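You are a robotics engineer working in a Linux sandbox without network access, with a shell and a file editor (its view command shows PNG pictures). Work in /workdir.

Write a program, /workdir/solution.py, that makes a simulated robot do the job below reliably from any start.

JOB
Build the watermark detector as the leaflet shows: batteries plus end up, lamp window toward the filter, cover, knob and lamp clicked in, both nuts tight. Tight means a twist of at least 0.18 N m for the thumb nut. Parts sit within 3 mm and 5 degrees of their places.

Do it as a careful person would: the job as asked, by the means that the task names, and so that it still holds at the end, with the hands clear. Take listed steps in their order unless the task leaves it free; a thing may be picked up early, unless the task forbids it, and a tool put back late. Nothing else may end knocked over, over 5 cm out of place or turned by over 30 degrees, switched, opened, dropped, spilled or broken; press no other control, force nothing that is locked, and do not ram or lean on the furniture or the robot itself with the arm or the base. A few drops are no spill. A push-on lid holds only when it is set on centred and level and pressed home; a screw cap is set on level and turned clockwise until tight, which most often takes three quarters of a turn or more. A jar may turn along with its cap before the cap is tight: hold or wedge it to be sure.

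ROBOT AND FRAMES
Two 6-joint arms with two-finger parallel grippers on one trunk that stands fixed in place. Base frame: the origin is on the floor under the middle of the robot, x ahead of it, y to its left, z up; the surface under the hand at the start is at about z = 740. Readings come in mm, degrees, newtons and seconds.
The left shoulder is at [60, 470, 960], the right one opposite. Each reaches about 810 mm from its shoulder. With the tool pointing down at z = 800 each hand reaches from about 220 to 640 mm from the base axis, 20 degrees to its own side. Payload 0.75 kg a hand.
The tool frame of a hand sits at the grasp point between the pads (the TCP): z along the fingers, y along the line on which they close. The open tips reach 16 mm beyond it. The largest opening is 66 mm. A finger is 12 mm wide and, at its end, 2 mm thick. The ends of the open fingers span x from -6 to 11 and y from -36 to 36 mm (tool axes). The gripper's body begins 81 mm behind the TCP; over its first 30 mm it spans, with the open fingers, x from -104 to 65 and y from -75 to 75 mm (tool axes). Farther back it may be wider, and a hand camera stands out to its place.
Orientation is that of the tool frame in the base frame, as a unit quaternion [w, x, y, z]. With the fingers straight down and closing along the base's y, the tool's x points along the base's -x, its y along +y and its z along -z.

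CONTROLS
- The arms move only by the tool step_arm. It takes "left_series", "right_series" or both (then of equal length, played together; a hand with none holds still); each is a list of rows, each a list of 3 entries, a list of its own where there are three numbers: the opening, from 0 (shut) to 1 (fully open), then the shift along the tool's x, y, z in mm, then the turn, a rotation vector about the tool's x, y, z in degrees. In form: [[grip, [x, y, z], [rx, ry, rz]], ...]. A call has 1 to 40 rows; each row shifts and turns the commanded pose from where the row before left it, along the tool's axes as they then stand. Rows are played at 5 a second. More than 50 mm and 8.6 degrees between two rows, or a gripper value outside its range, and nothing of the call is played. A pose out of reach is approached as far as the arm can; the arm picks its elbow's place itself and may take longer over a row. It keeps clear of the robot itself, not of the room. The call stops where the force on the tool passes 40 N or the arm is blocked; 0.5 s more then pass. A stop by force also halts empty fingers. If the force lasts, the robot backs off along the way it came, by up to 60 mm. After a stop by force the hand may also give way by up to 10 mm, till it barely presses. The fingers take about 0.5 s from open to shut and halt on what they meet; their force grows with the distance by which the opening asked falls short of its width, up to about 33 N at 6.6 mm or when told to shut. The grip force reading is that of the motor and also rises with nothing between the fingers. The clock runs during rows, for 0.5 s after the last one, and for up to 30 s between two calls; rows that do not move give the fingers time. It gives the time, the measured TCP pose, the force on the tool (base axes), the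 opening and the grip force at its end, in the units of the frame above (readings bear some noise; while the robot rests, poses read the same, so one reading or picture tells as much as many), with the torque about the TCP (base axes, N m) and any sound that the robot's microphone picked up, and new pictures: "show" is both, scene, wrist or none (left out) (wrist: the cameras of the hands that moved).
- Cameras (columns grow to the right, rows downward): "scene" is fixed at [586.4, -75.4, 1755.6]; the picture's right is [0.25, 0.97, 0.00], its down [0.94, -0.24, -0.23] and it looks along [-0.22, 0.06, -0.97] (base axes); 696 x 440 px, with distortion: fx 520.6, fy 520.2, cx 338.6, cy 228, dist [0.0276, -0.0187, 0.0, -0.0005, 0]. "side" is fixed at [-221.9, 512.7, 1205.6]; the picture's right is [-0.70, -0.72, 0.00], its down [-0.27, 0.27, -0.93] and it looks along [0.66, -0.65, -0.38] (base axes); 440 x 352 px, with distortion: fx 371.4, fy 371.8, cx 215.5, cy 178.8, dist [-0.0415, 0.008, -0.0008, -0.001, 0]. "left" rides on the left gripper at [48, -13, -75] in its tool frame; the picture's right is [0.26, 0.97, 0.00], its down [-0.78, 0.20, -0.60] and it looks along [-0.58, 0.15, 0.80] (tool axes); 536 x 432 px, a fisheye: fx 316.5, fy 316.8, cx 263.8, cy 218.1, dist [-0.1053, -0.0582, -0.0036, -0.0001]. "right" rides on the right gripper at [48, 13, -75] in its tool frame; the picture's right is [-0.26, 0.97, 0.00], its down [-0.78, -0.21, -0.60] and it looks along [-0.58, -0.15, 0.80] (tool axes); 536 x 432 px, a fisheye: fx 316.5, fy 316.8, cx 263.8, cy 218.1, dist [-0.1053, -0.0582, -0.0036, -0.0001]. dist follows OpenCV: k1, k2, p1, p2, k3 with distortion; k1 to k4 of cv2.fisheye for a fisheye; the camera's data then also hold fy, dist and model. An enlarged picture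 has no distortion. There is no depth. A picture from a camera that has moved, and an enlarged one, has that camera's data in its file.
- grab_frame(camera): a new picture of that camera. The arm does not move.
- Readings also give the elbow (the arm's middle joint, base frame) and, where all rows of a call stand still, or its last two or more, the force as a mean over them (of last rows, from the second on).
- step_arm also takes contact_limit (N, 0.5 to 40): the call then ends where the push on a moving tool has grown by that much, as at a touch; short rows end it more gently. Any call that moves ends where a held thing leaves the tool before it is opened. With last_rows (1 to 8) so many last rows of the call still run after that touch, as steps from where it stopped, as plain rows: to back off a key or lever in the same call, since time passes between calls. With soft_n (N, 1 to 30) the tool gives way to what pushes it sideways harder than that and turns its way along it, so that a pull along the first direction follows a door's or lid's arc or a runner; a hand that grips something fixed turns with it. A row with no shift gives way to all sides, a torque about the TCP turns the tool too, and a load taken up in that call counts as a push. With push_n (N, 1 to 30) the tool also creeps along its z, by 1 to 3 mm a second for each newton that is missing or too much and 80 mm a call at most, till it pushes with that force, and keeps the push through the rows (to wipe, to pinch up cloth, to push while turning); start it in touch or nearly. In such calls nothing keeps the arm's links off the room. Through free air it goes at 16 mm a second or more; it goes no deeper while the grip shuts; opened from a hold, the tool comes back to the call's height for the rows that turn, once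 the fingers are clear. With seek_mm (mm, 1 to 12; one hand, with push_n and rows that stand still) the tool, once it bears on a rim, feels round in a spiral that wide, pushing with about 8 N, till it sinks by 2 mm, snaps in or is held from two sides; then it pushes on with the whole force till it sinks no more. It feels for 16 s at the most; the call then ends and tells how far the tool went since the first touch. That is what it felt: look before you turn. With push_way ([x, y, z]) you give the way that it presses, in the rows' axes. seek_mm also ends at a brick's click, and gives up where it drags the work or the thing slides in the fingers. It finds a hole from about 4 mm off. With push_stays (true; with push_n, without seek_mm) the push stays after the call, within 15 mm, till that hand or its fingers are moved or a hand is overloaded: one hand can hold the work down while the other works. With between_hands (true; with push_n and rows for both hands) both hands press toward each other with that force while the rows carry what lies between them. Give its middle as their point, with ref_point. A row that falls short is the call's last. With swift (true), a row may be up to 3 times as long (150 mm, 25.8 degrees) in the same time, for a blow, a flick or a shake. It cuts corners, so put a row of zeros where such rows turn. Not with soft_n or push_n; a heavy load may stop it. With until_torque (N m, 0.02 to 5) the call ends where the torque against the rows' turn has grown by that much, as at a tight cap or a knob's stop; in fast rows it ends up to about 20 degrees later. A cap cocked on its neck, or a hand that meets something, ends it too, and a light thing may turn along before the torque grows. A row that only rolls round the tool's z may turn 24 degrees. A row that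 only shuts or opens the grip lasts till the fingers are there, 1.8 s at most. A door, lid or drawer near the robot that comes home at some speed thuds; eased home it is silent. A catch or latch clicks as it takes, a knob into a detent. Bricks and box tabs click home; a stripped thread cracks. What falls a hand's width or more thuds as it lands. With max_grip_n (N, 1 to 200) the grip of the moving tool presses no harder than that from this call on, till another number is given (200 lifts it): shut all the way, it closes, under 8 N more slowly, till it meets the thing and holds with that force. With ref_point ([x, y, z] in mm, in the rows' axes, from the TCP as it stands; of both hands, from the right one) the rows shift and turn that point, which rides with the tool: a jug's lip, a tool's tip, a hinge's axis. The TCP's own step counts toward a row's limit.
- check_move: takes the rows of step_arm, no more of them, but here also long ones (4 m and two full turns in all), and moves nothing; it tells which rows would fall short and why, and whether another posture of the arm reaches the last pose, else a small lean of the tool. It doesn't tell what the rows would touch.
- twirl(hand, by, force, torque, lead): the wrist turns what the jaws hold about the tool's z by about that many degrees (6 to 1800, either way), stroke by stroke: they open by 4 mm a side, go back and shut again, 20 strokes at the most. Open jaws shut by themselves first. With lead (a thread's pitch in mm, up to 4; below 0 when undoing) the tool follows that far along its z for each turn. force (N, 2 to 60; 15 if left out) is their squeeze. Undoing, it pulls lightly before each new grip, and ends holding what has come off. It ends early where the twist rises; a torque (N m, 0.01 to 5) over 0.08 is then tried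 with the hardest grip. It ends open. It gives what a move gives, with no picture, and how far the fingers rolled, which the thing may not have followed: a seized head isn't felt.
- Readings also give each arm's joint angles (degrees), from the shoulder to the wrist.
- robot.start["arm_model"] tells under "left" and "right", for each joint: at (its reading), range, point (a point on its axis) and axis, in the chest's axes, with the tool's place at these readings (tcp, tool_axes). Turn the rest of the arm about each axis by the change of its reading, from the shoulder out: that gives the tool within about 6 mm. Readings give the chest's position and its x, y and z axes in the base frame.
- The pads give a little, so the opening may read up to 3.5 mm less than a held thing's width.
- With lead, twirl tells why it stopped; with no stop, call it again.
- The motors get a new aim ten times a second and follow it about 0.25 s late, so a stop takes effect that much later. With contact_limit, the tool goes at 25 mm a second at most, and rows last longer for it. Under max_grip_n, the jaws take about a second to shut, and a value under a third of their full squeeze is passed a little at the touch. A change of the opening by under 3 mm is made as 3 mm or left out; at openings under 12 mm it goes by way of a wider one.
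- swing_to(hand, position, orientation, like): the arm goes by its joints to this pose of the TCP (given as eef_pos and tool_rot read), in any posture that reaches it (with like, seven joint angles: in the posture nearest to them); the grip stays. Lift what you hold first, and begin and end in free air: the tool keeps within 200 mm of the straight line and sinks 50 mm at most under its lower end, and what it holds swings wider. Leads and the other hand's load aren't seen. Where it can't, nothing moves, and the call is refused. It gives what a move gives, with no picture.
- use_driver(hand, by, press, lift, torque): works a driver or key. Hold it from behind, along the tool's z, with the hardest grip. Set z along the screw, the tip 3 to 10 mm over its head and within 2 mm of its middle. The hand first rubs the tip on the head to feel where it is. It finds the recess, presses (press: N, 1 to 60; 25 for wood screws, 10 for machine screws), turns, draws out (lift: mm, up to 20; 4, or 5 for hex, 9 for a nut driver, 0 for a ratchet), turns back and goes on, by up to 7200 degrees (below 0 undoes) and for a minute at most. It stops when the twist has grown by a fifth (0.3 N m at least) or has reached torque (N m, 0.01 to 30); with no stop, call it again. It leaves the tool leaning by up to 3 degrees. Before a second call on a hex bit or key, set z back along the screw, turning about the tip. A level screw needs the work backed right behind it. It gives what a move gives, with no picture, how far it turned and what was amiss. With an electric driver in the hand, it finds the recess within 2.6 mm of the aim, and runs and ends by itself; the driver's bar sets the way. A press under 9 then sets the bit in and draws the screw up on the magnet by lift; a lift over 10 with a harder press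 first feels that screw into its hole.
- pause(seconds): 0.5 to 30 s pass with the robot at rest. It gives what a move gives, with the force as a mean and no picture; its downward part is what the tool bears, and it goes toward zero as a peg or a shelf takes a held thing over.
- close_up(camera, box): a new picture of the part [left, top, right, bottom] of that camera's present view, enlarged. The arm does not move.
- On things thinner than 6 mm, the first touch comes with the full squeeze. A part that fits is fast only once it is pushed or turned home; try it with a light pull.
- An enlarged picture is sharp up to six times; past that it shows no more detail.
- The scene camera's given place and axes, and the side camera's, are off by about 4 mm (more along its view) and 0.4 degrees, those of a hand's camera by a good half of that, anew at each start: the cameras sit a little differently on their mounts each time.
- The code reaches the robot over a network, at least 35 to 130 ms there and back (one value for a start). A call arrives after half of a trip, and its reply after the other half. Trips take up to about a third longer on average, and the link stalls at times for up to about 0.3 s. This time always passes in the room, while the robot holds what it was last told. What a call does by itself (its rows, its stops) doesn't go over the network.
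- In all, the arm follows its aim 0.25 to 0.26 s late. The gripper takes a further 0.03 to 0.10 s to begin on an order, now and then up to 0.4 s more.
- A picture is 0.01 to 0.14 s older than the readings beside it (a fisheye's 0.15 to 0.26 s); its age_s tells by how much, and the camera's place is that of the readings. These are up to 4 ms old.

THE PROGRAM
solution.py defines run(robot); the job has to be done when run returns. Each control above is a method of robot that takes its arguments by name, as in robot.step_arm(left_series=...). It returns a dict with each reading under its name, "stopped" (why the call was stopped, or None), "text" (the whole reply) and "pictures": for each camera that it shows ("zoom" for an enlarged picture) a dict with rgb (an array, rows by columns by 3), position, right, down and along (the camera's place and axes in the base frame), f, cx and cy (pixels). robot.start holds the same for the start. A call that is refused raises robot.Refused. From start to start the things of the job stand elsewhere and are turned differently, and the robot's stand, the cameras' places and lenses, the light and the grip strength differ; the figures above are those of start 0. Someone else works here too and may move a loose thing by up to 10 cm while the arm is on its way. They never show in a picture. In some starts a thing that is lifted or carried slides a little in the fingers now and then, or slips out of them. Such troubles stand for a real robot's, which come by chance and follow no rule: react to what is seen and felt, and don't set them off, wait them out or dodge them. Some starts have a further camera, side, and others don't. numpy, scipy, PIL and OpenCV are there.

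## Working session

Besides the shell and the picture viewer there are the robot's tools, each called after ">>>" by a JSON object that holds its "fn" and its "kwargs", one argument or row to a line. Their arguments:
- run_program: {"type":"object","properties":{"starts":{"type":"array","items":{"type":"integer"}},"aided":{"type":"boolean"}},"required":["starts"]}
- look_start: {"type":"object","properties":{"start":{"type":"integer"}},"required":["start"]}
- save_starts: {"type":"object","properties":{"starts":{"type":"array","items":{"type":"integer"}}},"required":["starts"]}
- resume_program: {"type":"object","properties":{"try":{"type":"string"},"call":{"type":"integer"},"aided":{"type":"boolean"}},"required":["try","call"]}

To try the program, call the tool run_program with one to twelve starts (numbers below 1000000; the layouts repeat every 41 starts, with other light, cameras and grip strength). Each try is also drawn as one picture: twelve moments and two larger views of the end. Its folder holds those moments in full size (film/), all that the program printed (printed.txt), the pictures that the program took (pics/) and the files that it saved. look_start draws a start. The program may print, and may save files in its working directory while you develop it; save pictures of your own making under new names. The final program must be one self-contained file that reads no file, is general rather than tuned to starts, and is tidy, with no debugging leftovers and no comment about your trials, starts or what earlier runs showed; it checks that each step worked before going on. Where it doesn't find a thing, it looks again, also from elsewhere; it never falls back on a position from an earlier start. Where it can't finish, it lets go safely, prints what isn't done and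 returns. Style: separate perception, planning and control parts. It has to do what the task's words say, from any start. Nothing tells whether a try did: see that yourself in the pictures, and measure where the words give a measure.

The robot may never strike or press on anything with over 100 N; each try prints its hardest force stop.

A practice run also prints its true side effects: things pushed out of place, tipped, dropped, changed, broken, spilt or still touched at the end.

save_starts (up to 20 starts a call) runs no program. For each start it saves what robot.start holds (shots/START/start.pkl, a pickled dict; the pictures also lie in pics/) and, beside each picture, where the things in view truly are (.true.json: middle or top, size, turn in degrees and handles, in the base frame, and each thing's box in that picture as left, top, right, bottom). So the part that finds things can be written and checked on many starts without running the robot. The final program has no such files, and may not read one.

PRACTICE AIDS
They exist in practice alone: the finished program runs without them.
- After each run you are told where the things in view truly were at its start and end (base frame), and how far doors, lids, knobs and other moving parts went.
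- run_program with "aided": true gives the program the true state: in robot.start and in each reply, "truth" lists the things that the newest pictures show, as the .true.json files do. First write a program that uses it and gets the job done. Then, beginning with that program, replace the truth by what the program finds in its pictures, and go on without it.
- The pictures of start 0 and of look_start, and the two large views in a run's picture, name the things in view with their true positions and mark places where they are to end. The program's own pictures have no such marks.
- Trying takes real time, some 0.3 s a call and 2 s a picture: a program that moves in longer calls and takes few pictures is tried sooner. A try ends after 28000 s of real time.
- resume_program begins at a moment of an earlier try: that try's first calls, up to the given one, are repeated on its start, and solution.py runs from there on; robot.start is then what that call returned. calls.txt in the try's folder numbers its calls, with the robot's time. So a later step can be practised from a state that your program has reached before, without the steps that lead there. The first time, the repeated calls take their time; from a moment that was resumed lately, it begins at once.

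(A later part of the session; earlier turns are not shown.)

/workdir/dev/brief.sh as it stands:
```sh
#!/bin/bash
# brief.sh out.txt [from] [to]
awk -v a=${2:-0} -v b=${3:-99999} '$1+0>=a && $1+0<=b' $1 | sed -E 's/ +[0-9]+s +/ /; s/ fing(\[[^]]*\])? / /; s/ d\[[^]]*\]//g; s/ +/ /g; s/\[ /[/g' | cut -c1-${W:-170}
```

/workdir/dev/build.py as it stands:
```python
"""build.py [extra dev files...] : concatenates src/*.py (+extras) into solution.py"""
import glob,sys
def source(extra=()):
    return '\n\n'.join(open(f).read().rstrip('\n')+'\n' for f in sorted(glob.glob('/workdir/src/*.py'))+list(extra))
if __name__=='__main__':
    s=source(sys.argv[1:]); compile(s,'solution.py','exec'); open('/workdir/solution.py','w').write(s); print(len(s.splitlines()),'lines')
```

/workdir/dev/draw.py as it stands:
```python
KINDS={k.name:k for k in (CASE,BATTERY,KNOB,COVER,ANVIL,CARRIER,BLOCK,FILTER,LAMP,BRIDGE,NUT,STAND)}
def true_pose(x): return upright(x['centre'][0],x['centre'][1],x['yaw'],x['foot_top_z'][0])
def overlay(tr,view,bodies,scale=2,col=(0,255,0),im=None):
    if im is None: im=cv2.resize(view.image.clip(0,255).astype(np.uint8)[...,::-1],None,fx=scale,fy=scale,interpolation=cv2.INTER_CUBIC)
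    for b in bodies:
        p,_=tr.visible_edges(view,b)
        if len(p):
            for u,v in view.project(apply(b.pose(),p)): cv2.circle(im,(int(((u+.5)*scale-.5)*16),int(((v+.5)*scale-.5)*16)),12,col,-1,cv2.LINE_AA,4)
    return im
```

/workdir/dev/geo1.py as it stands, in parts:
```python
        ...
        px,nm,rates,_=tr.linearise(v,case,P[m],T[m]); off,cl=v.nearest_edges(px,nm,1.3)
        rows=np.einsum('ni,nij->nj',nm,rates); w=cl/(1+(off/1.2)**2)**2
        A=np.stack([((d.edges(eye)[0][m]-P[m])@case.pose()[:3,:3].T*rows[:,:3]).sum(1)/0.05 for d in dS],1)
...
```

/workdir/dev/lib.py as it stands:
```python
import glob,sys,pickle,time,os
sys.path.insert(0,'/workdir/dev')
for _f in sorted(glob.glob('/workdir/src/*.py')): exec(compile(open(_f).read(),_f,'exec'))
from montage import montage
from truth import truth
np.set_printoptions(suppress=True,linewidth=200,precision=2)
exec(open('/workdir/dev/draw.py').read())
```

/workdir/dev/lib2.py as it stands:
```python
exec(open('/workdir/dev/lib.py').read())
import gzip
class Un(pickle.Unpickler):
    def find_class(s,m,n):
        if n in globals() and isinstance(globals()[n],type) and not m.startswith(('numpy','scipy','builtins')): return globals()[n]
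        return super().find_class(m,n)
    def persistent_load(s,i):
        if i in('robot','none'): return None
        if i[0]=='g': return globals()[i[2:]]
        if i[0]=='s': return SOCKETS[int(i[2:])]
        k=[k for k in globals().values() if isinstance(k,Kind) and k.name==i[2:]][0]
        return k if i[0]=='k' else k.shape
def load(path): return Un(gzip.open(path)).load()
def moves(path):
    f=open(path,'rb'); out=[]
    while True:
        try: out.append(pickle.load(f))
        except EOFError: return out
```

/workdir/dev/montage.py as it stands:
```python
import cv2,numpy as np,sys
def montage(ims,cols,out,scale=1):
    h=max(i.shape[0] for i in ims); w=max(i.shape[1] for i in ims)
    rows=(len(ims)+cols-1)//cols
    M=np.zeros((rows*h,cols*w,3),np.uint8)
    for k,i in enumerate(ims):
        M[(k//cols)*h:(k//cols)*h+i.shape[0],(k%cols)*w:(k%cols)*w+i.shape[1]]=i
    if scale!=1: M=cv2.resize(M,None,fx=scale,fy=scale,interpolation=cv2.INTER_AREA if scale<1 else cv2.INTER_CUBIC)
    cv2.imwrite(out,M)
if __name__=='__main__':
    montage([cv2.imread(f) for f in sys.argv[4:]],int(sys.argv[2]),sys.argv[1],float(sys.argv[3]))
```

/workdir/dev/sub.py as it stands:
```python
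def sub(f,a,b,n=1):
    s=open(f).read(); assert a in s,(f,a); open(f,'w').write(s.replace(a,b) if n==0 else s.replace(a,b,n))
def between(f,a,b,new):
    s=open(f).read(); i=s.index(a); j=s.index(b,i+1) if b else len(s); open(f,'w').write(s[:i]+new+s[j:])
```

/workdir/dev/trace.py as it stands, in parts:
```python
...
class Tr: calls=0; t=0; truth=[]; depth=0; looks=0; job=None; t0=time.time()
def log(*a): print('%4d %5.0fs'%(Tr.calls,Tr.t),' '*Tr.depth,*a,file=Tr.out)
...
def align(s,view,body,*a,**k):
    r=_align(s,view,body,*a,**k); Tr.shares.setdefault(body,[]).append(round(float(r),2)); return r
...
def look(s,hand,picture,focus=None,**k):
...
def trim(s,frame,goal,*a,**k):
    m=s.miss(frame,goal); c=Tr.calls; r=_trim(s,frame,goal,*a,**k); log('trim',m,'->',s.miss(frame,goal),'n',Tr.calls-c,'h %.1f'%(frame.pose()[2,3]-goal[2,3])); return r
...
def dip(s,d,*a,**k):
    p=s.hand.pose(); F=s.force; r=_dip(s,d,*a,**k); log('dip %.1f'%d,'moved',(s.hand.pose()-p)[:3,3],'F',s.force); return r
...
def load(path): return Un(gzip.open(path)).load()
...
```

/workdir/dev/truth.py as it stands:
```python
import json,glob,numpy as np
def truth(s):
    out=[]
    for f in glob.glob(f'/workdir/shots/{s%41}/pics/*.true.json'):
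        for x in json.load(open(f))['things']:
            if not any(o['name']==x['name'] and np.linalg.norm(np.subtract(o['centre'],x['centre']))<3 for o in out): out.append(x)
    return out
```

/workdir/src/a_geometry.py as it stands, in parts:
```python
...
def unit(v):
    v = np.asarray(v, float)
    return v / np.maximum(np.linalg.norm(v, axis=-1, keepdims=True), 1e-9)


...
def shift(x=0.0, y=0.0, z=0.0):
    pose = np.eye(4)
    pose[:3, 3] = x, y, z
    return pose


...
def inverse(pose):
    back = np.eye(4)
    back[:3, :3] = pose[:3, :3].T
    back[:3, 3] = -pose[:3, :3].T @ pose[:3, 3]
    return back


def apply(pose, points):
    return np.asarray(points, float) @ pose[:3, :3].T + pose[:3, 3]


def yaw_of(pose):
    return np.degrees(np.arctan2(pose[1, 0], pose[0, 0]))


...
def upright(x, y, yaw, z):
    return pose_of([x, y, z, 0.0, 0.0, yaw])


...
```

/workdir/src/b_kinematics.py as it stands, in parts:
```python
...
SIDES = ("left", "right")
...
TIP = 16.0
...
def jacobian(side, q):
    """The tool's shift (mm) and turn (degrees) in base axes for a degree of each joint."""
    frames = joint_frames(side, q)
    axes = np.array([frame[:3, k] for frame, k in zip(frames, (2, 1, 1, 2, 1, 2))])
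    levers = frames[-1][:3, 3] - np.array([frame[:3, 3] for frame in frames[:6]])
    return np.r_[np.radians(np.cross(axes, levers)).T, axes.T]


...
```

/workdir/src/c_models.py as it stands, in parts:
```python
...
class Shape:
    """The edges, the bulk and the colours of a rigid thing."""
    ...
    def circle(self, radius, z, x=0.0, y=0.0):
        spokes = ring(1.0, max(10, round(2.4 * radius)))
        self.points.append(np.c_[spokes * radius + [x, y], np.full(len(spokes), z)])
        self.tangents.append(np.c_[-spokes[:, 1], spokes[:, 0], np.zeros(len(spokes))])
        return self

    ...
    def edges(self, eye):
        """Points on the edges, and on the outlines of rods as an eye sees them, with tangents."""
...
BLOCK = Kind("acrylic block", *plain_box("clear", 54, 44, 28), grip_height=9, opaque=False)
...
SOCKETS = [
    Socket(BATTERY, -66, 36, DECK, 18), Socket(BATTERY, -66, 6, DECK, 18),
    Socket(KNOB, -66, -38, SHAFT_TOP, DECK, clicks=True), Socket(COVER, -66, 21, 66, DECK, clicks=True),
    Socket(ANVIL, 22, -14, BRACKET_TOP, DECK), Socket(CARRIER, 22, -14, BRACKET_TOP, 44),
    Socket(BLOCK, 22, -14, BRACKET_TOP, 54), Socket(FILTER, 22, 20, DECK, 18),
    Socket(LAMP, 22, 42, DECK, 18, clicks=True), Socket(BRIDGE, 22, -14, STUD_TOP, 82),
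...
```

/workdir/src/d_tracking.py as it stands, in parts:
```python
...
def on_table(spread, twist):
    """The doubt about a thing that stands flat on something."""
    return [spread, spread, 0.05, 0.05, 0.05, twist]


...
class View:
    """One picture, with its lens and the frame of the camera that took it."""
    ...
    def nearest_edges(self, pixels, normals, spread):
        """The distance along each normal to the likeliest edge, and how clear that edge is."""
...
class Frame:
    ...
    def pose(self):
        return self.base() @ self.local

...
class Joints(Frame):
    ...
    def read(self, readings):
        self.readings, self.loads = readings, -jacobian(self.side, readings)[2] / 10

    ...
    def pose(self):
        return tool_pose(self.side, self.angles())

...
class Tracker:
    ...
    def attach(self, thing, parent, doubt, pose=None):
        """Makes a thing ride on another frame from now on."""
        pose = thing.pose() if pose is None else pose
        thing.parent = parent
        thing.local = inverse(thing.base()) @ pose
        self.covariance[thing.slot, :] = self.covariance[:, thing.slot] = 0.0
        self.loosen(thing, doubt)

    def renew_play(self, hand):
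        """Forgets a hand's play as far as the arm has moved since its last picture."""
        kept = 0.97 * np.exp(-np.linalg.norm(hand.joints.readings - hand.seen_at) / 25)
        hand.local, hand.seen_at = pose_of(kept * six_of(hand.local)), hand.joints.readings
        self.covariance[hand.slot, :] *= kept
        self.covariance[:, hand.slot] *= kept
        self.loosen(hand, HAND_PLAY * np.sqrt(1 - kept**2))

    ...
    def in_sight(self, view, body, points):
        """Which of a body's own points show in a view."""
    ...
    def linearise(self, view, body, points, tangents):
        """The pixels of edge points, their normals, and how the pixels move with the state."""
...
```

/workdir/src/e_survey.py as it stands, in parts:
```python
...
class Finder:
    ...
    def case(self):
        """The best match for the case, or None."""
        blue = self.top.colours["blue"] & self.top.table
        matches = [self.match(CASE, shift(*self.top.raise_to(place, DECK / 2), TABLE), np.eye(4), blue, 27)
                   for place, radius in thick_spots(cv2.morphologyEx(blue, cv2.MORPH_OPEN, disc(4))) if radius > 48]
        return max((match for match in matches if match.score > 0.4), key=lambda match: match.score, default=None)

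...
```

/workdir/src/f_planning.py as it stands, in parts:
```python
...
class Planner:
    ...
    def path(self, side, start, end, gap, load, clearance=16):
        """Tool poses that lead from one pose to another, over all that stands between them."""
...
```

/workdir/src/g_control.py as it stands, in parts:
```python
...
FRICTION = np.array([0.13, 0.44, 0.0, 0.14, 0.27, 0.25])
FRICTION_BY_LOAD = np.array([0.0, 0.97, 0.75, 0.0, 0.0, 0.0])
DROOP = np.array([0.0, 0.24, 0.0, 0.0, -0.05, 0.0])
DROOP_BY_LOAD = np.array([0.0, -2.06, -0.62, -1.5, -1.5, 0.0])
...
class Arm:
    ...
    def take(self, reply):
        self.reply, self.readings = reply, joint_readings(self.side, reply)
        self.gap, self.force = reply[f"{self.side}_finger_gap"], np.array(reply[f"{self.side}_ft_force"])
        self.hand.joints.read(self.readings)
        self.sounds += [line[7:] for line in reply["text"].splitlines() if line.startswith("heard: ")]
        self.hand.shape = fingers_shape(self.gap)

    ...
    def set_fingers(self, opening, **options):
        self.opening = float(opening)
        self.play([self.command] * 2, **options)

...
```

```bash
cd /workdir && python3 dev/montage.py view/a.png 3 0.62 runs/013_start4/ov/{0314,0346,0382,0433,0435,0437}.jpg
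```

```text
(no output)
```

View /workdir/view/a.png

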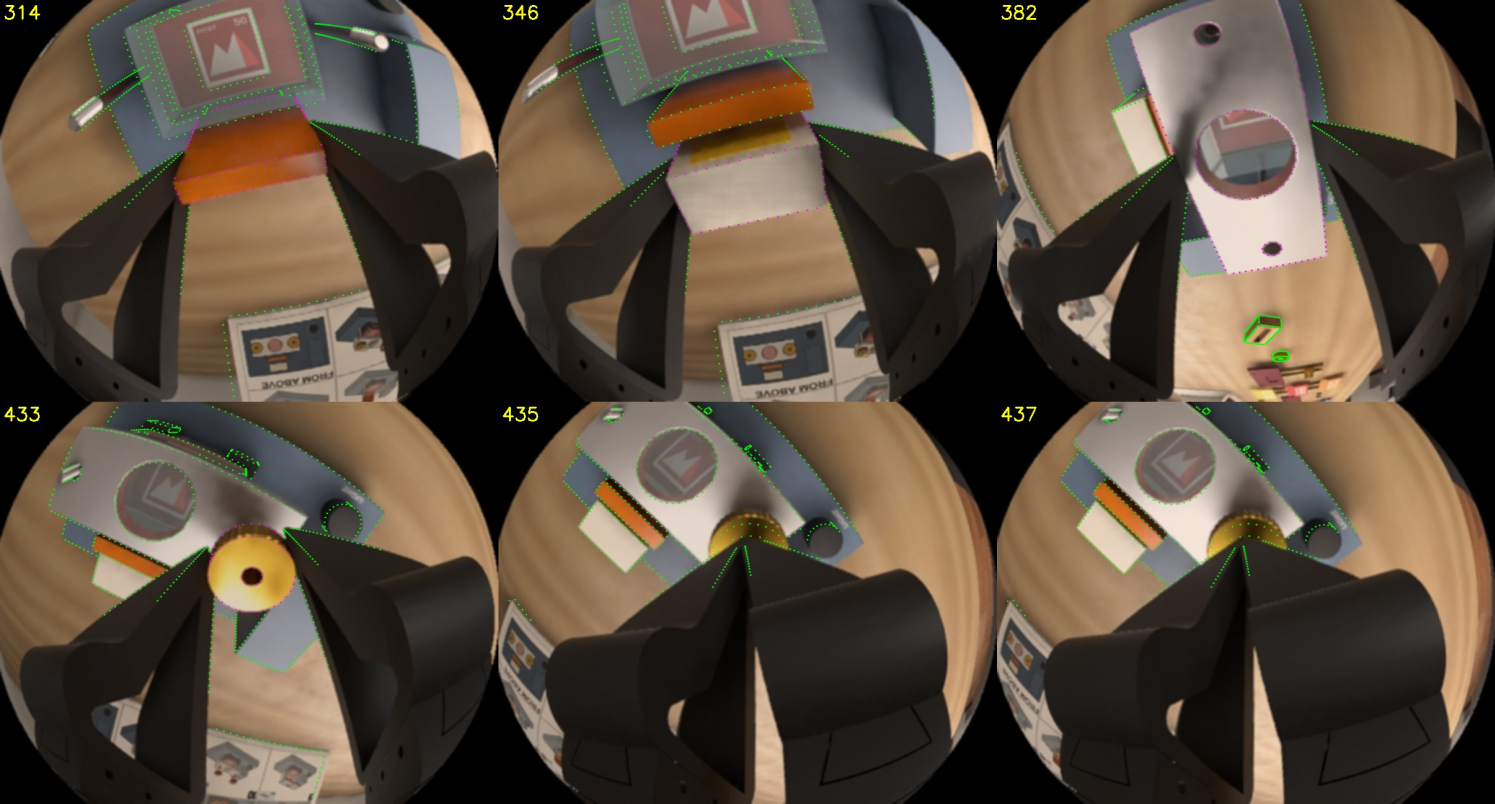

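```bash
cd /workdir && cat > dev/exp.py <<'EOF'
def experiment(robot):
    job,(arm,nut)=load('/workdir/runs/013_start11/st/0409_screw.pkl'); arm.take(robot.start); case=job.scene.case
    def roll(to,rate=24,**k):
        by=to-arm.command[5]; n=int(np.ceil(abs(by)/rate))
        r=robot.step_arm(**{arm.side+'_series':[[arm.opening/66,[0,0,0],[0,0,by/n]]]*n},**k); arm.take(r)
        arm.command=np.r_[arm.command[:5],to]
        log('roll',to,'c-q',arm.command-arm.readings,'T',r[arm.side+'_ft_torque'],'F',arm.force,'gap',arm.gap,r[arm.side+'_grip_force'])
        if r['stopped']: arm.command=arm.readings; arm.heading=np.zeros(6)
        return r['stopped']
    def nuts(): log([{k:v for k,v in x.items() if k not in('name','box','size','boxes')} for x in Tr.truth if x['name']=='thumb nut' and x['centre'][2]>800])
    roll(150,until_torque=0.15)
    job.tracker.attach(nut,case,[.3,.3,1,1,1,2],case.pose()@shift(-20,-14,98))
    stops=0
    for s in range(11):
        arm.set_fingers(38); roll(-150); job.look(arm,nut); nuts()
        goal=arm.hand.pose(); goal[:3,3]=apply(case.pose(),[-20,-14,96+TIP])
        h=arm.hand.pose()[2,3]-goal[2,3]
        if h>1.5: arm.dip(h)
        goal[2,3]=arm.hand.pose()[2,3]
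        arm.trim(arm.hand,goal,(0.7,10),4)
        arm.set_fingers(0,max_grip_n=15)
        if roll(150,12,until_torque=0.15):
            stops+=1
            if stops==2: break
    job.look(arm,nut); nuts()
EOF
python3 dev/build.py dev/trace.py dev/exp.py
```

```text
1873 lines
```

>>> {"fn": "resume_program", "kwargs": {
  "try": "013_start11",
  "call": 409,
  "aided": true
}}

```text
start 11: the program ran to its end; ended at 665 s after 81 calls; force stops 0; side effects: wd nut0 is still touched; picture: runs/014_start11/film.png
truly, at the start (base frame, mm): detector case middle [406.0, 37.0, 792.0], turned -87.0 degrees; anvil plate middle [289.0, -127.0, 746.0], turned 96.0 degrees; stamp carrier middle [332.0, -199.0, 745.0], turned 175.0 degrees; acrylic block middle [280.0, 148.0, 754.0], turned -101.0 degrees; pressure bridge middle [473.0, -168.0, 744.0], turned -52.0 degrees; battery middle [288.0, 260.0, 765.0], turned 15.0 degrees; battery middle [523.0, 79.0, 765.0], turned 1.0 degrees; orange filter middle [517.0, 285.0, 775.0], turned -118.0 degrees; thumb nut middle [469.0, 181.0, 747.0], turned -56.0 degrees; thumb nut middle [312.0, -290.0, 747.0], turned -149.0 degrees; battery cover middle [534.0, -52.0, 760.0], turned 53.0 degrees; plug-in lamp middle [424.0, 261.0, 766.0], turned -22.0 degrees; dimmer knob middle [549.0, 152.0, 748.0], turned -177.0 degrees; filter stand middle [517.0, 285.0, 748.0], turned -118.0 degrees; detector leaflet middle [711.0, -21.0, 873.0], turned -88.0 degrees; title plate middle [350.0, 465.0, 754.0], turned -90.0 degrees
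truly, at the end (base frame, mm): detector case middle [382.0, 52.0, 792.0], turned -87.0 degrees; anvil plate middle [370.0, 30.0, 778.0], turned 93.0 degrees; stamp carrier middle [369.0, 29.0, 789.0], turned -87.0 degrees; acrylic block middle [369.0, 29.0, 808.0], turned -87.0 degrees; pressure bridge middle [370.0, 30.0, 830.0], turned 93.0 degrees; battery middle [414.0, 120.0, 783.0], turned 24.0 degrees; battery middle [385.0, 119.0, 783.0], turned 23.0 degrees; orange filter middle [404.0, 32.0, 789.0], turned -87.0 degrees; thumb nut middle [367.0, 72.0, 837.0], turned 70.0 degrees; thumb nut middle [312.0, -290.0, 747.0], turned -149.0 degrees; battery cover middle [400.0, 119.0, 792.0], turned 93.0 degrees; plug-in lamp middle [426.0, 33.0, 784.0], turned -87.0 degrees; dimmer knob middle [341.0, 116.0, 780.0], turned 93.0 degrees; filter stand middle [517.0, 286.0, 748.0], turned -118.0 degrees; detector leaflet middle [711.0, -21.0, 873.0], turned -88.0 degrees; title plate middle [350.0, 465.0, 754.0], turned -90.0 degrees
```

```bash
cd /workdir; W=260 dev/brief.sh runs/014_start11/out.txt | grep -v "fingers" | sed -E "s/'(centre|foot_top_z|yaw|tilt)': //g" | grep -v "roll -150"| head -60
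```

```text
 1 roll 150 c-q [-0. -2.71 -0.42 -0.18 0.03 0.6 ] T [0.03, 0.03, 0.01] F [0.9 -2. -2.3] gap 25.5 32.4
 4 look l case[0.83] nut[0.94] incase[-19.8 -14.1 98.2] lean0.7 yaw0.0 TRUE[-19.8 -14. ] z97.0 t0
 4 [{[368.0, 71.0, 844.0], 131.0, 0, [837.0, 851.0]}]
 5 dip 11.6 moved [-1.54 1.86 -12.43] F [-3.1 3.1 1.2]
 8 trim [0.33 -1.45 -0.11] -> [0.47 -0.33 -0.34] n 3 h -0.7
 10 roll 150 c-q [-0.02 -0.83 -0.06 -0.11 0.05 0.69] T [-0.04, -0.08, 0.05] F [-0.1 1.7 1.2] gap 25.5 14.6
 13 look l case[0.75] nut[0.91] incase[-20.1 -13.9 97.6] lean0.6 yaw-0.1 TRUE[-19.8 -14. ] z96.0 t0
 13 [{[368.0, 71.0, 843.0], -154.0, 0, [836.0, 850.0]}]
 14 trim [4.75 1.94 0. ] -> [-0.54 -0.12 -0.57] n 1 h -0.3
 16 roll 150 c-q [0.27 -0.92 -0.12 0.25 -0.34 0.64] T [0.15, 0.03, 0.02] F [-1.4 -0.2 3. ] gap 25.2 16.0
 19 look l case[0.0, 0.94] nut[0.92] incase[-19.7 -13.7 96.6] lean0.8 yaw-0.1 TRUE[-19.8 -14. ] z95.0 t0
 19 [{[368.0, 71.0, 842.0], -94.0, 0, [835.0, 849.0]}]
 21 trim [-2.84 -1.18 0. ] -> [-0.48 0.36 -0.99] n 2 h -0.1
 23 roll 150 c-q [0.01 -1.05 0.1 -0.18 0.08 0.3 ] T [0.14, -0.09, 0.04] F [2.2 -3.2 -1.3] gap 25.2 16.2
 26 look l case[0.77] nut[0.92] incase[-19.7 -13. 95.6] lean0.7 yaw-0.3 TRUE[-19.8 -14. ] z94.0 t0
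 26 [{[368.0, 71.0, 841.0], -27.0, 0, [834.0, 848.0]}]
 30 trim [3.04 1.95 0. ] -> [-0.94 -0.47 -0.86] n 4 h -0.2
 32 roll 150 c-q [-0.02 -1.02 -0.03 -0.12 -0.05 0.33] T [0.02, -0.09, 0.05] F [0.2 -1.4 2.9] gap 25.5 16.4
 35 look l case[1.0] nut[0.91] incase[-19.7 -13.2 95.4] lean0.3 yaw-0.3 TRUE[-19.8 -14. ] z94.0 t0
 35 [{[368.0, 71.0, 841.0], 31.0, 0, [834.0, 848.0]}]
 39 trim [2.63 3. 0. ] -> [-1.75 -0.82 -0.82] n 4 h -0.6
 41 roll 150 c-q [0.03 -0.94 -0.12 -0.05 -0.18 0.69] T [-0.03, -0.14, 0.1] F [-2.8 3.7 0.3] gap 25.5 15.4
 44 look l case[1.0] nut[0.94] incase[-19.6 -12.8 94.4] lean0.2 yaw-0.4 TRUE[-19.8 -14. ] z93.0 t0
 44 [{[368.0, 71.0, 840.0], 88.0, 0, [833.0, 847.0]}]
 48 trim [-0.5 1.38 0. ] -> [-0.57 -0.38 -0.92] n 4 h 0.5
 50 roll 150 c-q [-0.06 -0.94 -0.08 -0.22 -0.17 0.79] T [0.09, -0.11, 0.04] F [-0.9 1.2 0.5] gap 25.2 16.0
 53 look l case[0.88] nut[0.86] incase[-19.7 -12.8 94. ] lean0.5 yaw-0.6 TRUE[-19.8 -14. ] z92.0 t0
 53 [{[368.0, 71.0, 839.0], 146.0, 0, [832.0, 846.0]}]
 57 trim [0.35 2.7 0. ] -> [0.03 -1.19 -0.59] n 4 h 0.1
 59 roll 150 c-q [0.1 -0.95 -0.14 -0.02 -0.08 0.93] T [0.15, -0.08, 0.03] F [0.9 -2. 0.9] gap 25.2 16.1
 62 look l case[0.73] nut[0.86] incase[-19.3 -12.8 93.6] lean0.4 yaw-0.6 TRUE[-19.8 -14. ] z91.0 t0
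 62 [{[368.0, 71.0, 838.0], -154.0, 0, [831.0, 845.0]}]
 64 trim [0.94 2.73 0. ] -> [-0.36 0.19 -0.78] n 2 h 0.1
 66 roll 150 c-q [0.26 -0.99 -0.09 0.21 -0.1 0.72] T [0.09, -0.08, 0.06] F [-0.5 -1.1 2.3] gap 25.5 16.6
 69 look l case[0.87] nut[0.95] incase[-20.5 -12.9 92.2] lean0.6 yaw-0.8 TRUE[-20.8 -13.9] z90.0 t0
 69 [{[367.0, 72.0, 837.0], -126.0, 0, [830.0, 844.0]}]
 73 trim [-0.9 -2.24 0. ] -> [0.34 0.8 -1.05] n 4 h -0.8
 75 TEXT step_arm stopped in row 11 (left hand): the torque grew by the amount asked; the commanded pose is now the measured one
 75 roll 150 c-q [0.01 -1.04 0.01 0.02 -0.06 189.44] T [0.0, 0.09, -0.14] F [0.6 -0.5 1. ] gap 25.5 16.1
 78 look l case[0.0, 0.85] nut[0.84] incase[-19.6 -13.1 91.8] lean0.6 yaw-1.0 TRUE[-20.8 -13.9] z90.0 t0
 78 [{[367.0, 72.0, 837.0], 70.0, 0, [830.0, 844.0]}]
 78 trim [-0.02 0.38 0. ] -> [-0.02 0.38 0. ] n 0 h 0.0
 80 TEXT step_arm stopped in row 3 (left hand): the torque grew by the amount asked; the commanded pose is now the measured one
 80 roll 150 c-q [0.02 0.12 0.05 0.05 0.26 279.89] T [-0.08, -0.05, -0.07] F [0. -0.6 0.6] gap 25.9 15.1
 81 look l case[1.0] nut[0.96] incase[-19.5 -13.7 91.4] lean1.0 yaw-0.8 TRUE[-20.8 -13.9] z90.0 t0
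 81 [{[367.0, 72.0, 837.0], 70.0, 0, [830.0, 844.0]}]
 81 END real 972 cpu 6
```

```bash
cd /workdir && ls runs/014_start11/film | tail -5; python3 - <<'EOF'
import cv2,numpy as np,glob,json
ims=[cv2.imread('runs/014_start11/ov/%04d.jpg'%k)[0:480,100:700] for k in (53,62,69,78,81)]
ims.append(cv2.resize(cv2.imread('runs/014_start11/film.png')[600:,640:],(600,480)))
cv2.imwrite('view/a.png',cv2.resize(np.vstack([np.hstack(ims[:3]),np.hstack(ims[3:])]),None,fx=.8,fy=.8))
T=json.load(open(glob.glob('shots/11/**/*scene*.true.json',recursive=True)[0]))
for x in (T if isinstance(T,list) else T.get('things',T)):
    if 'bridge' in x['name'] or 'nut' in x['name']: print(x)
EOF
```

```text
07_271s.png
08_337s.png
09_417s.png
10_572s.png
11_665s.png
{'name': 'pressure bridge', 'centre': [473.0, -168.0, 744.0], 'size': [106.0, 44.0, 9.0], 'yaw': -52.0, 'tilt': 0, 'foot_top_z': [740.0, 749.0], 'box': [367, 161, 419, 206]}
{'name': 'thumb nut', 'centre': [469.0, 181.0, 747.0], 'size': [27.0, 27.0, 14.0], 'yaw': -56.0, 'tilt': 0, 'foot_top_z': [740.0, 754.0], 'box': [222, 182, 233, 192]}
{'name': 'thumb nut', 'centre': [312.0, -290.0, 747.0], 'size': [27.0, 27.0, 14.0], 'yaw': -149.0, 'tilt': 0, 'foot_top_z': [740.0, 754.0], 'box': [449, 249, 465, 263]}
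```

View /workdir/view/a.png

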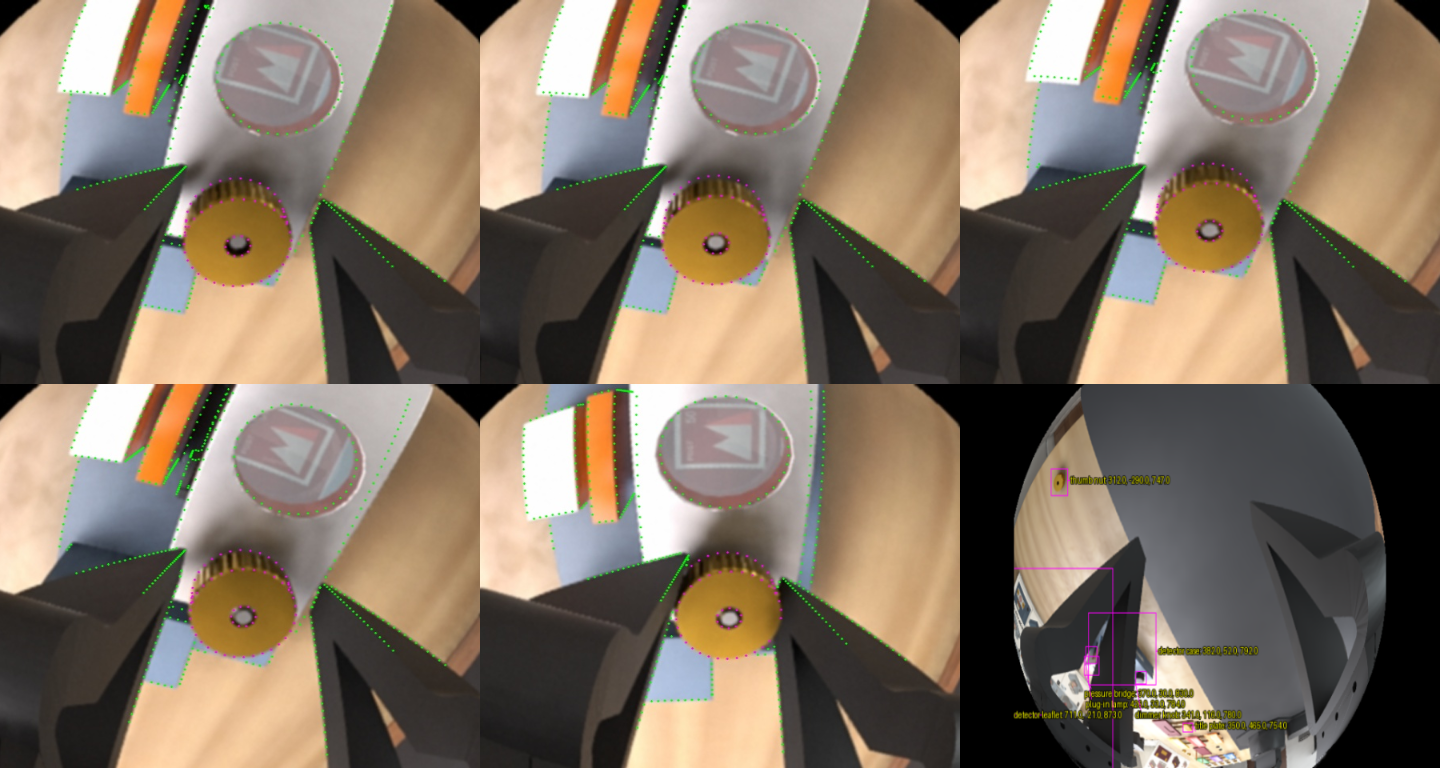

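```bash
cd /workdir/dev && cat > lag5.py <<'EOF'
exec(open('lib2.py').read())
for d in sys.argv[1:]:
  M=moves(d+'/moves.pkl')
  for side in SIDES:
    D=[]
    for m in M:
        w=[w for w in m['who'] if w not in('steer','move')]
        if m['side']==side and (w[-1]=='travel' or w[-1]=='glide' and w[-2] in('pick','release')):
            l=-jacobian(side,m['q'])[2]/10; h=m['head']
            D.append((m['c']-m['q']-(DROOP+DROOP_BY_LOAD*l+h*(FRICTION+FRICTION_BY_LOAD*l)),h,l,m['c']-m['q']-m['lag']))
    D=np.array(D); o=d[-10:]+' '+side[0]
    for j in (0,1,2,4):
        y,h,l,e=D[:,:,j].T; ok=(l>0.65)|(j!=1)
        o+=' | j%d '%j+' '.join('%5.2f±%.2f'%(y[ok&(h==a)].mean(),y[ok&(h==a)].std()) for a in(1,-1))
    print(o)
EOF
python3 lag5.py ../runs/013_start{0,4,11}; python3 - <<'EOF'
import sys; sys.path.insert(0,'/workdir/dev')
from truth import truth
print({(x['name'],x['tilt']) for s in range(40) for x in truth(s) if x['tilt']})
EOF
grep -E "^ *(19[1-9]|20[0-3]|22[4-9]) " ../runs/013_start11/out.txt | cut -c1-220
```

```text
013_start0 l | j0 -0.09±0.04 -0.01±0.10 | j1  0.06±0.26 -0.01±0.12 | j2 -0.13±0.07 -0.10±0.38 | j4 -0.11±0.26 -0.01±0.15
013_start0 r | j0 -0.05±0.07  0.06±0.07 | j1 -0.02±0.12  0.05±0.14 | j2 -0.01±0.11 -0.06±0.21 | j4 -0.17±0.18  0.17±0.10
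013_start4 l | j0 -0.01±0.06  0.16±0.13 | j1  0.26±0.25  0.41±0.22 | j2 -0.13±0.37 -0.34±0.32 | j4 -0.06±0.23  0.28±0.21
013_start4 r | j0  0.03±0.19  0.05±0.08 | j1 -0.18±0.23 -0.18±0.20 | j2  0.43±0.34  0.44±0.35 | j4 -0.49±0.24 -0.19±0.32
13_start11 l | j0 -0.04±0.07  0.01±0.14 | j1 -0.11±0.21  0.03±0.13 | j2  0.09±0.39  0.09±0.17 | j4 -0.08±0.17 -0.01±0.27
13_start11 r | j0 -0.14±0.18 -0.06±0.09 | j1  0.09±0.43  0.09±0.20 | j2 -0.24±0.77 -0.10±0.46 | j4 -0.07±0.29  0.21±0.46
set()
 191   249s     look r fing case[0.99] d[-0.5  0.1  0. ] plate[0.93] d[-0.   0.3 -0.2 -0.3 -0.8  0.1]
 191   249s   ENTER right plate plate [ 22. -14.  32.]
 193   254s    look r fing case[0.99] d[0.4 1.3 0.7] plate[0.96] d[-0.   0.   0.  -0.2 -0.1 -0.1] incase[ 23.  -11.4  77.4] lean0.5 yaw-0.1 TRUE[ 22.4 -11.2] z76.0 t1
 195   257s    look r fing case[0.96] d[0.  0.1 0.1] plate[0.99] d[-0.1 -0.2  0.4  0.4  1.8 -0. ] incase[ 24.4 -13.6  58.3] lean2.1 yaw0.1 TRUE[ 24.3 -13.3] z57.0 t1
 203   263s    trim [-0.21  2.85 -0.05] -> [ 0.09  0.26 -0.09] n 8 h -4.5
 224   290s     look r fing case[0.0, 0.0] d[0.7 0.1 0.3] carri[0.83] d[-0.6  0.2 -0.1  0.1 -0.  -0.3]
 224   290s   ENTER right carri carri [ 22. -14.  44.]
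 226   296s    look r fing case[0.92] d[ 0.3 -0.2  0.7] carri[0.92] d[ 0.1 -0.1  0.3 -0.1 -0.2  0.1] incase[ 20.2 -13.6  82. ] lean0.4 yaw0.0 TRUE[ 20.3 -13.1] z81.0 t1
 228   298s    look r fing case[0.93] d[ 0.  -0.1 -0.1] carri[0.93] d[ 0.1  0.   0.  -0.   0.1 -0. ] incase[ 22.3 -13.1  59.8] lean0.2 yaw-0.1 TRUE[ 22.3 -13.2] z59.0 t1
```

```bash
cd /workdir/dev && cat > geo2.py <<'EOF'
exec(open('lib2.py').read())
# nut geometry with known heights, the camera fixed by the case and the bridge
Z=dict(zip((4,13,19,26,35,44,53),96.9-0.833*np.arange(7)))
BLOCK.opaque=True
ims=[]
for k,z in Z.items():
    tr,hand,nut,pic=load('/workdir/runs/014_start11/st/look%04d.pkl'%k); v=View(pic,hand.camera); case=nut.parent
    tr.renew_play(hand); sh=[tr.align(v,hand),tr.align(v,case,on_table(3,2),0.6)]
    for t in tr.things:
        if t.parent is case and t is not nut:
            s=[s for s in SOCKETS if s.kind is t.kind][0]; t.local=t.local.copy(); t.local[2,3]=s.seat
            tr.attach(t,case,on_table(.7,.7),case.pose()@upright(*t.local[:2,3],yaw_of(t.local),s.seat)); sh.append(tr.align(v,t))
    out=[]
    tr.attach(nut,case,[.05]*6,case.pose()@shift(-20,-14,z))
    eye=(inverse(nut.pose())@v.camera.pose())[:3,3]
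    for r,h in((13.3,14),(3.1,14),(13.3,3)):
        P,T=Shape().circle(r,h).edges(eye); m=tr.in_sight(v,nut,P); px,nm,rates,_=tr.linearise(v,nut,P[m],T[m]); off,cl=v.nearest_edges(px,nm,2.5)
        rows=np.einsum('ni,nij->nj',nm,rates)[:,:3]@nut.pose()[:3,:3]; A=np.c_[(rows[:,:2]*unit(P[m,:2])).sum(1),rows[:,2]]
        out.append(np.linalg.solve(A.T@(A*cl[:,None])+0.3*np.eye(2),A.T@(off*cl))+[r,h])
    tr.align(v,nut,[.05,.05,3,.1,.1,.1]); print(k,z,np.array(sh),*out,nut.local[:3,3])
EOF
python3 geo2.py
```

```text
4 96.9 [0.99 0.86 1.   0.   0.77 0.   0.   0.   0.   1.   0.   0.92] [13.72 13.6 ] [ 3.17 13.91] [13.55  3.59] [-19.98 -13.99  97.3 ]
13 96.06700000000001 [0.9  0.85 0.98 0.   0.98 0.   0.   0.   0.   0.   0.   1.  ] [13.87 12.67] [ 3.21 12.87] [13.69  2.73] [-19.97 -13.96  96.24]
19 95.23400000000001 [0.94 0.94 1.   0.   0.95 0.   0.   0.   0.   1.   0.   0.97] [13.63 13.88] [ 3.22 13.99] [13.52  3.75] [-19.99 -13.99  95.65]
26 94.40100000000001 [0.89 0.   1.   0.   0.93 0.   0.   0.   0.   0.   0.   1.  ] [13.71 14.32] [ 3.11 14.82] [13.22  3.99] [-20.   -13.97  95.6 ]
35 93.56800000000001 [0.89 0.71 1.   0.   1.   0.   0.   0.   0.   0.   0.   0.  ] [13.72 13.55] [ 3.09 13.94] [13.29  3.15] [-20.   -13.92  93.75]
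44 92.735 [0.97 0.72 1.   0.   0.86 0.   0.   0.   0.   0.   0.   0.63] [14.05 10.97] [ 2.24 12.16] [14.15  5.68] [-19.94 -13.97  90.64]
53 91.902 [0.96 0.79 1.   0.   0.87 0.   0.   0.   0.   0.   0.   0.97] [13.75 13.04] [ 3.18 13.16] [13.55  2.44] [-19.97 -13.96  91.84]
```

```bash
cd /workdir/dev && cat > lag6.py <<'EOF'
exec(open('lib2.py').read())
d,side=sys.argv[1:3]
for m in moves(d+'/moves.pkl'):
    w=[w for w in m['who'] if w not in('steer','move')]
    if m['side']==side and (w[-1]=='travel') :
        l=-jacobian(side,m['q'])[2]/10; h=m['head']; e=m['c']-m['q']-(DROOP+DROOP_BY_LOAD*l+h*(FRICTION+FRICTION_BY_LOAD*l))
        print(m['call'],m['q'].round().astype(int),e.round(1),h[1:3].astype(int),(jacobian(side,m['q'])@e)[:3].round(),int(m['gap']))
EOF
python3 lag6.py ../runs/013_start11 right; echo;  python3 lag6.py ../runs/013_start4 right | sed -n '1~2p'; grep TEXT ../runs/013_start{4,11}/out.txt | cut -c1-200
```

```text
31 [ 56   9 100   0  57   0] [-0.1  0.1 -0.   0.3 -0.   0.3] [ 1 -1] [ 0.  0. -0.] 65
33 [ 56  34  68  -1  78 -51] [-0.  -0.2  0.1  0.1 -0.1  0. ] [ 1 -1] [-0.  0.  1.] 65
35 [56 34 69 -1 78 49] [-0.1  0.3 -0.2  0.2  0.2 -0. ] [-1  1] [-0. -0. -2.] 65
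37 [ 86 -19 124   0  75  -1] [ 0.3  0.2  0.  -0.1  0.   0.2] [-1  1] [-1. -0. -1.] 65
136 [ 45  63  33 -10  75 -97] [-0.2  0.8 -1.5  0.4  0.7 -0.4] [ 1 -1] [ 1.  0. -1.] 52
147 [69 59 48 -6 86 10] [-0.  -0.1 -0.1 -0.1 -0.3 -0. ] [ 1 -1] [1. 2. 1.] 34
154 [ 87 -18 124  -1  75   0] [-0.4 -0.   0.1  0.1  0.3 -0.2] [-1  1] [ 1. -2. -0.] 50
183 [ 57  29 105  -1  48 -40] [-0.1 -0.2 -0.1  0.1  0.1 -0.4] [ 1 -1] [1. 0. 2.] 57
192 [ 58  64  27  -1  90 -36] [ 0.1  1.  -2.2 -0.1  1.5  0.1] [1 1] [-0.  1.  2.] 43
213 [ 44  25 111   0  45  48] [ 0.1 -0.2  0.  -0.2  0.2  0.4] [1 1] [-0.  0.  1.] 58
225 [ 59  61  33  -1  87 -36] [-0.1 -0.1  0.6  0.3 -0.2 -0.3] [-1  1] [-1. -1. -2.] 43
250 [ 86 -19 124  -1  75  -1] [ 0.1  0.3 -0.1 -0.   0.3  0.2] [-1  1] [-0. -0. -1.] 52
357 [ 40  44  75 -12  63  96] [-0.2 -0.1  0.1  0.  -0.3  0.2] [ 1 -1] [ 1. -1.  0.] 58
366 [ 56  48  49   6  75 -39] [-0.3 -0.2  0.3  0.3 -0.3 -0.4] [ 1 -1] [ 2. -1.  1.] 42
383 [ 87 -19 124   0  75   0] [-0.3  0.3 -0.1  0.1 -0.1 -0.3] [-1  1] [ 1.  1. -1.] 52

20 [ 45   9 100   0  57   0] [-0.1  0.   0.2 -0.   0.   0.1] [ 1 -1] [ 0. -1. -1.] 66
24 [44 33 69  2 78 50] [-0.1  0.1  0.   0.2  0.   0. ] [-1  1] [ 0. -0. -1.] 66
37 [58 51 52  2 77  0] [-0.  -0.2  0.5  0.1 -0.6  0. ] [ 1 -1] [ 0.  0. -1.] 39
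69 [ 86 -19 124   2  75   1] [-0.1 -0.1  0.3  0.1 -0.3 -0.1] [-1  1] [-0. -0. -1.] 33
98 [44 45 63  2 73 13] [-0.  -0.1  0.2  0.2 -0.  -0.1] [1 1] [-1.  0.  0.] 24
155 [ 31  62  39  30  53 127] [ 0.1  0.2  0.3 -0.2  0.6  0. ] [ 1 -1] [-4. -1. -6.] 47
174 [59 33 88  2 59 30] [ 0.  -0.   0.3 -0.1 -0.1  0. ] [-1  1] [-1. -1. -1.] 48
205 [ 17  24 111   2  45 -81] [-0.2  0.2  0.   0.1 -0.  -0.2] [1 1] [-0. -1. -1.] 57
231 [21 41 79  2 60 -7] [ 0.   0.   0.3  0.  -0.3 -0.1] [1 1] [-1. -0. -1.] 58
257 [ 50  21 112   4  48 -26] [-0.1 -0.2  0.7 -0.1 -0.6  0.4] [1 1] [-1. -2. -1.] 58
279 [ 85 -19 124   2  75   0] [ 0.3 -0.1  0.4 -0.1 -0.3  0.2] [-1  1] [-1. -1. -1.] 52
311 [36 34 79  2 67 34] [ 0.  -0.3  0.8  0.1 -0.5 -0.2] [1 1] [-2. -1. -1.] 42
343 [34 38 75  2 66 33] [ 0.  -0.3  0.7  0.1 -0.5 -0.3] [1 1] [-2. -0. -1.] 38
379 [ 39  26  87   1  67 -53] [-0.  -0.5  0.8 -0.1 -0.7  0.6] [ 1 -1] [-1. -1.  0.] 43
419 [62 39 83  2 58  3] [ 0.1 -0.1  0.2 -0.2 -0.2  0.2] [ 1 -1] [-0. -0.  0.] 41
../runs/013_start4/out.txt: 148   203s    TEXT step_arm heard: snap
../runs/013_start4/out.txt: 199   281s    TEXT step_arm heard: snap
../runs/013_start4/out.txt: 362   501s    TEXT step_arm heard: snap
../runs/013_start4/out.txt: 434   628s    TEXT twirl fingers rolled: 160.0 / strokes: 2 / stopped: the grip shut on nothing
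../runs/013_start4/out.txt: 436   630s    TEXT twirl fingers rolled: 0.0 / strokes: 0 / stopped: the jaws are shut, and hold nothing
../runs/013_start11/out.txt: 129   154s    TEXT step_arm heard: snap
../runs/013_start11/out.txt: 176   228s    TEXT step_arm heard: snap
../runs/013_start11/out.txt: 350   445s    TEXT step_arm heard: snap
../runs/013_start11/out.txt: 410   584s    TEXT twirl fingers rolled: 691.0 / strokes: 7
../runs/013_start11/out.txt: 412   669s    TEXT twirl fingers rolled: 472.0 / strokes: 8
```

```bash
cd /workdir && python3 - <<'EOF'
import sys; sys.path.insert(0,'dev')
from sub import *
f='dev/exp.py'
sub(f,"    roll(150,until_torque=0.15)\n","    log('q5',arm.readings[5]); roll(150,until_torque=0.15)\n")
between(f,"        if roll(150,12,until_torque=0.15):",None,'''        if roll(150,24 if s<7 else 12,until_torque=0.15): break
    job.look(arm,nut); nuts(); log([x for x in Tr.truth if 'bridge' in x['name']])
    for g in (8,14,20,26,200):
        arm.set_fingers(36); roll(-100); arm.set_fingers(0,max_grip_n=g)
        for d in (0.5,0.5,1,2,4,8,16): roll(arm.command[5]+d,2)
        job.look(arm,nut); nuts()
        for t in (0.2,0.3,0.4,0.6):
            arm.set_fingers(36); roll(-100); arm.set_fingers(0,max_grip_n=g); log('until',t)
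            if not roll(-80,1,until_torque=t): break
''')
EOF
python3 dev/build.py dev/trace.py dev/exp.py
```

```text
1878 lines
```

>>> {"fn": "resume_program", "kwargs": {
  "try": "013_start11",
  "call": 409,
  "aided": true
}}

```text
start 11: the program ran to its end; ended at 758 s after 158 calls; force stops 0; side effects: wd nut0 is still touched; picture: runs/015_start11/film.png
truly, at the start (base frame, mm): detector case middle [406.0, 37.0, 792.0], turned -87.0 degrees; anvil plate middle [289.0, -127.0, 746.0], turned 96.0 degrees; stamp carrier middle [332.0, -199.0, 745.0], turned 175.0 degrees; acrylic block middle [280.0, 148.0, 754.0], turned -101.0 degrees; pressure bridge middle [473.0, -168.0, 744.0], turned -52.0 degrees; battery middle [288.0, 260.0, 765.0], turned 15.0 degrees; battery middle [523.0, 79.0, 765.0], turned 1.0 degrees; orange filter middle [517.0, 285.0, 775.0], turned -118.0 degrees; thumb nut middle [469.0, 181.0, 747.0], turned -56.0 degrees; thumb nut middle [312.0, -290.0, 747.0], turned -149.0 degrees; battery cover middle [534.0, -52.0, 760.0], turned 53.0 degrees; plug-in lamp middle [424.0, 261.0, 766.0], turned -22.0 degrees; dimmer knob middle [549.0, 152.0, 748.0], turned -177.0 degrees; filter stand middle [517.0, 285.0, 748.0], turned -118.0 degrees; detector leaflet middle [711.0, -21.0, 873.0], turned -88.0 degrees; title plate middle [350.0, 465.0, 754.0], turned -90.0 degrees
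truly, at the end (base frame, mm): detector case middle [377.0, 58.0, 792.0], turned -88.0 degrees; anvil plate middle [365.0, 36.0, 778.0], turned 93.0 degrees; stamp carrier middle [364.0, 35.0, 789.0], turned -88.0 degrees; acrylic block middle [363.0, 35.0, 808.0], turned -88.0 degrees; pressure bridge middle [365.0, 36.0, 830.0], turned 93.0 degrees; orange filter middle [398.0, 38.0, 789.0], turned -88.0 degrees; thumb nut middle [362.0, 77.0, 837.0], turned 55.0 degrees; thumb nut middle [312.0, -290.0, 747.0], turned -149.0 degrees; battery cover middle [395.0, 125.0, 792.0], turned 92.0 degrees; plug-in lamp middle [420.0, 38.0, 784.0], turned -88.0 degrees; dimmer knob middle [337.0, 122.0, 780.0], turned 92.0 degrees; filter stand middle [517.0, 286.0, 748.0], turned -118.0 degrees; detector leaflet middle [711.0, -21.0, 873.0], turned -88.0 degrees; title plate middle [350.0, 465.0, 754.0], turned -90.0 degrees; cover rack middle [395.0, 465.0, 745.0], turned -90.0 degrees; album cover middle [435.0, 465.0, 753.0], turned -90.0 degrees
```

```bash
cd /workdir; head -1 runs/015_start11/out.txt; W=260 dev/brief.sh runs/015_start11/out.txt 62 | grep -v -E "fingers|roll -1[05]0 |look|trim" | sed -E "s/'(centre|foot_top_z|yaw|tilt)': //g; s/c-q \[[^]]* ([-0-9.]+) ?\]/lag \1/; s/T \[[^]]*, ([-0-9.]+)\]/T \1/; s/F \[[^]]*\]//; s/(roll -?[0-9]+\.?[0-9]?)[0-9]*/\1/; s/\(left hand.*asked.*one//; s/TEXT step_arm//" | awk '{$1=""; printf "%s;", $0} /\]\}\]/{print ""}'
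```

```text
   0     0s  q5 5.579392267664968
 roll 150 lag 0.31 T 0.04 gap 25.2 15.2; [{[363.0, 77.0, 837.0], -115.0, 0, [830.0, 844.0]}];
 stopped in row 13; roll 150 lag 164.12 T -0.2 gap 25.5 13.4; [{[363.0, 77.0, 837.0], 128.0, 0, [830.0, 844.0]}];
 [{'name': 'pressure bridge', [365.0, 35.0, 830.0], 'size': [106.0, 44.0, 9.0], 93.0, 7, [818.0, 841.0]}];
 roll -99.5 lag 1.72 T 0.09 gap 26.3 5.6; roll -99.0 lag 1.9 T 0.08 gap 26.3 5.0; roll -98.0 lag 1.93 T 0.11 gap 26.3 5.1; roll -96.0 lag 2.1 T 0.09 gap 26.3 5.3; roll -92.0 lag 1.93 T 0.08 gap 26.3 5.5; roll -84.0 lag 1.81 T 0.08 gap 26.3 6.4; roll -68.0 lag 1.76 T 0.13 gap 25.5 7.7; [{[363.0, 77.0, 837.0], 123.0, 0, [830.0, 844.0]}];
 until 0.2; roll -80 lag 1.81 T 0.11 gap 25.9 8.5; roll -99.5 lag 1.94 T 0.08 gap 26.3 11.5; roll -99.0 lag 1.71 T 0.1 gap 26.3 12.0; roll -98.0 lag 2.37 T 0.16 gap 26.3 11.8; roll -96.0 lag 2.03 T 0.12 gap 26.6 11.9; roll -92.0 lag 1.74 T 0.06 gap 26.3 11.7; roll -84.0 lag 1.54 T 0.12 gap 25.9 11.1; roll -68.0 lag 2.04 T 0.14 gap 24.1 11.8; [{[363.0, 77.0, 837.0], 103.0, 0, [830.0, 844.0]}];
 until 0.2; roll -80 lag 2.33 T 0.14 gap 25.5 11.7; roll -99.5 lag 1.8 T 0.04 gap 25.5 17.1; roll -99.0 lag 2.24 T 0.1 gap 25.5 17.5; roll -98.0 lag 2.52 T 0.18 gap 25.5 17.1; roll -96.0 lag 2.33 T 0.22 gap 25.9 17.9; roll -92.0 lag 2.52 T 0.2 gap 25.9 18.0; roll -84.0 lag 2.31 T 0.23 gap 26.3 18.1; roll -68.0 lag 2.62 T 0.25 gap 25.2 18.2; [{[363.0, 77.0, 837.0], 90.0, 0, [830.0, 844.0]}];
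 until 0.2; roll -80 lag 2.41 T 0.2 gap 25.5 18.8; roll -99.5 lag 1.82 T 0.04 gap 26.3 26.6; roll -99.0 lag 2.22 T 0.08 gap 26.3 26.0; roll -98.0 lag 2.62 T 0.22 gap 26.3 26.2; roll -96.0 lag 2.2 T 0.22 gap 26.3 26.4; roll -92.0 lag 1.75 T 0.08 gap 26.3 25.5; roll -84.0 lag 2.29 T 0.15 gap 25.5 24.2; roll -68.0 lag 2.82 T 0.33 gap 25.9 24.5; [{[363.0, 77.0, 837.0], 72.0, 0, [830.0, 844.0]}];
 until 0.2; stopped in row 3; roll -80 lag 20.93 T -0.01 gap 25.9 25.8; until 0.3; roll -80 lag 1.15 T 0.17 gap 25.5 24.5; roll -99.5 lag 0.62 T 0.0 gap 25.5 32.8; roll -99.0 lag 1.11 T 0.1 gap 25.5 32.9; roll -98.0 lag 1.73 T 0.28 gap 25.5 33.3; roll -96.0 lag 2.04 T 0.37 gap 25.5 33.4; roll -92.0 lag 1.98 T 0.33 gap 25.5 33.0; roll -84.0 lag 2.02 T 0.4 gap 25.5 32.9; roll -68.0 lag 1.82 T 0.39 gap 24.8 32.5; [{[363.0, 77.0, 837.0], 54.0, 0, [830.0, 844.0]}];
 until 0.2; stopped in row 11; roll -80 lag 11.91 T -0.02 gap 25.5 32.9; until 0.3; stopped in row 17; roll -80 lag 6.32 T -0.07 gap 25.5 33.5; until 0.4; roll -80 lag 1.22 T 0.02 gap 23.3 32.6; END real 538 cpu 7;
```

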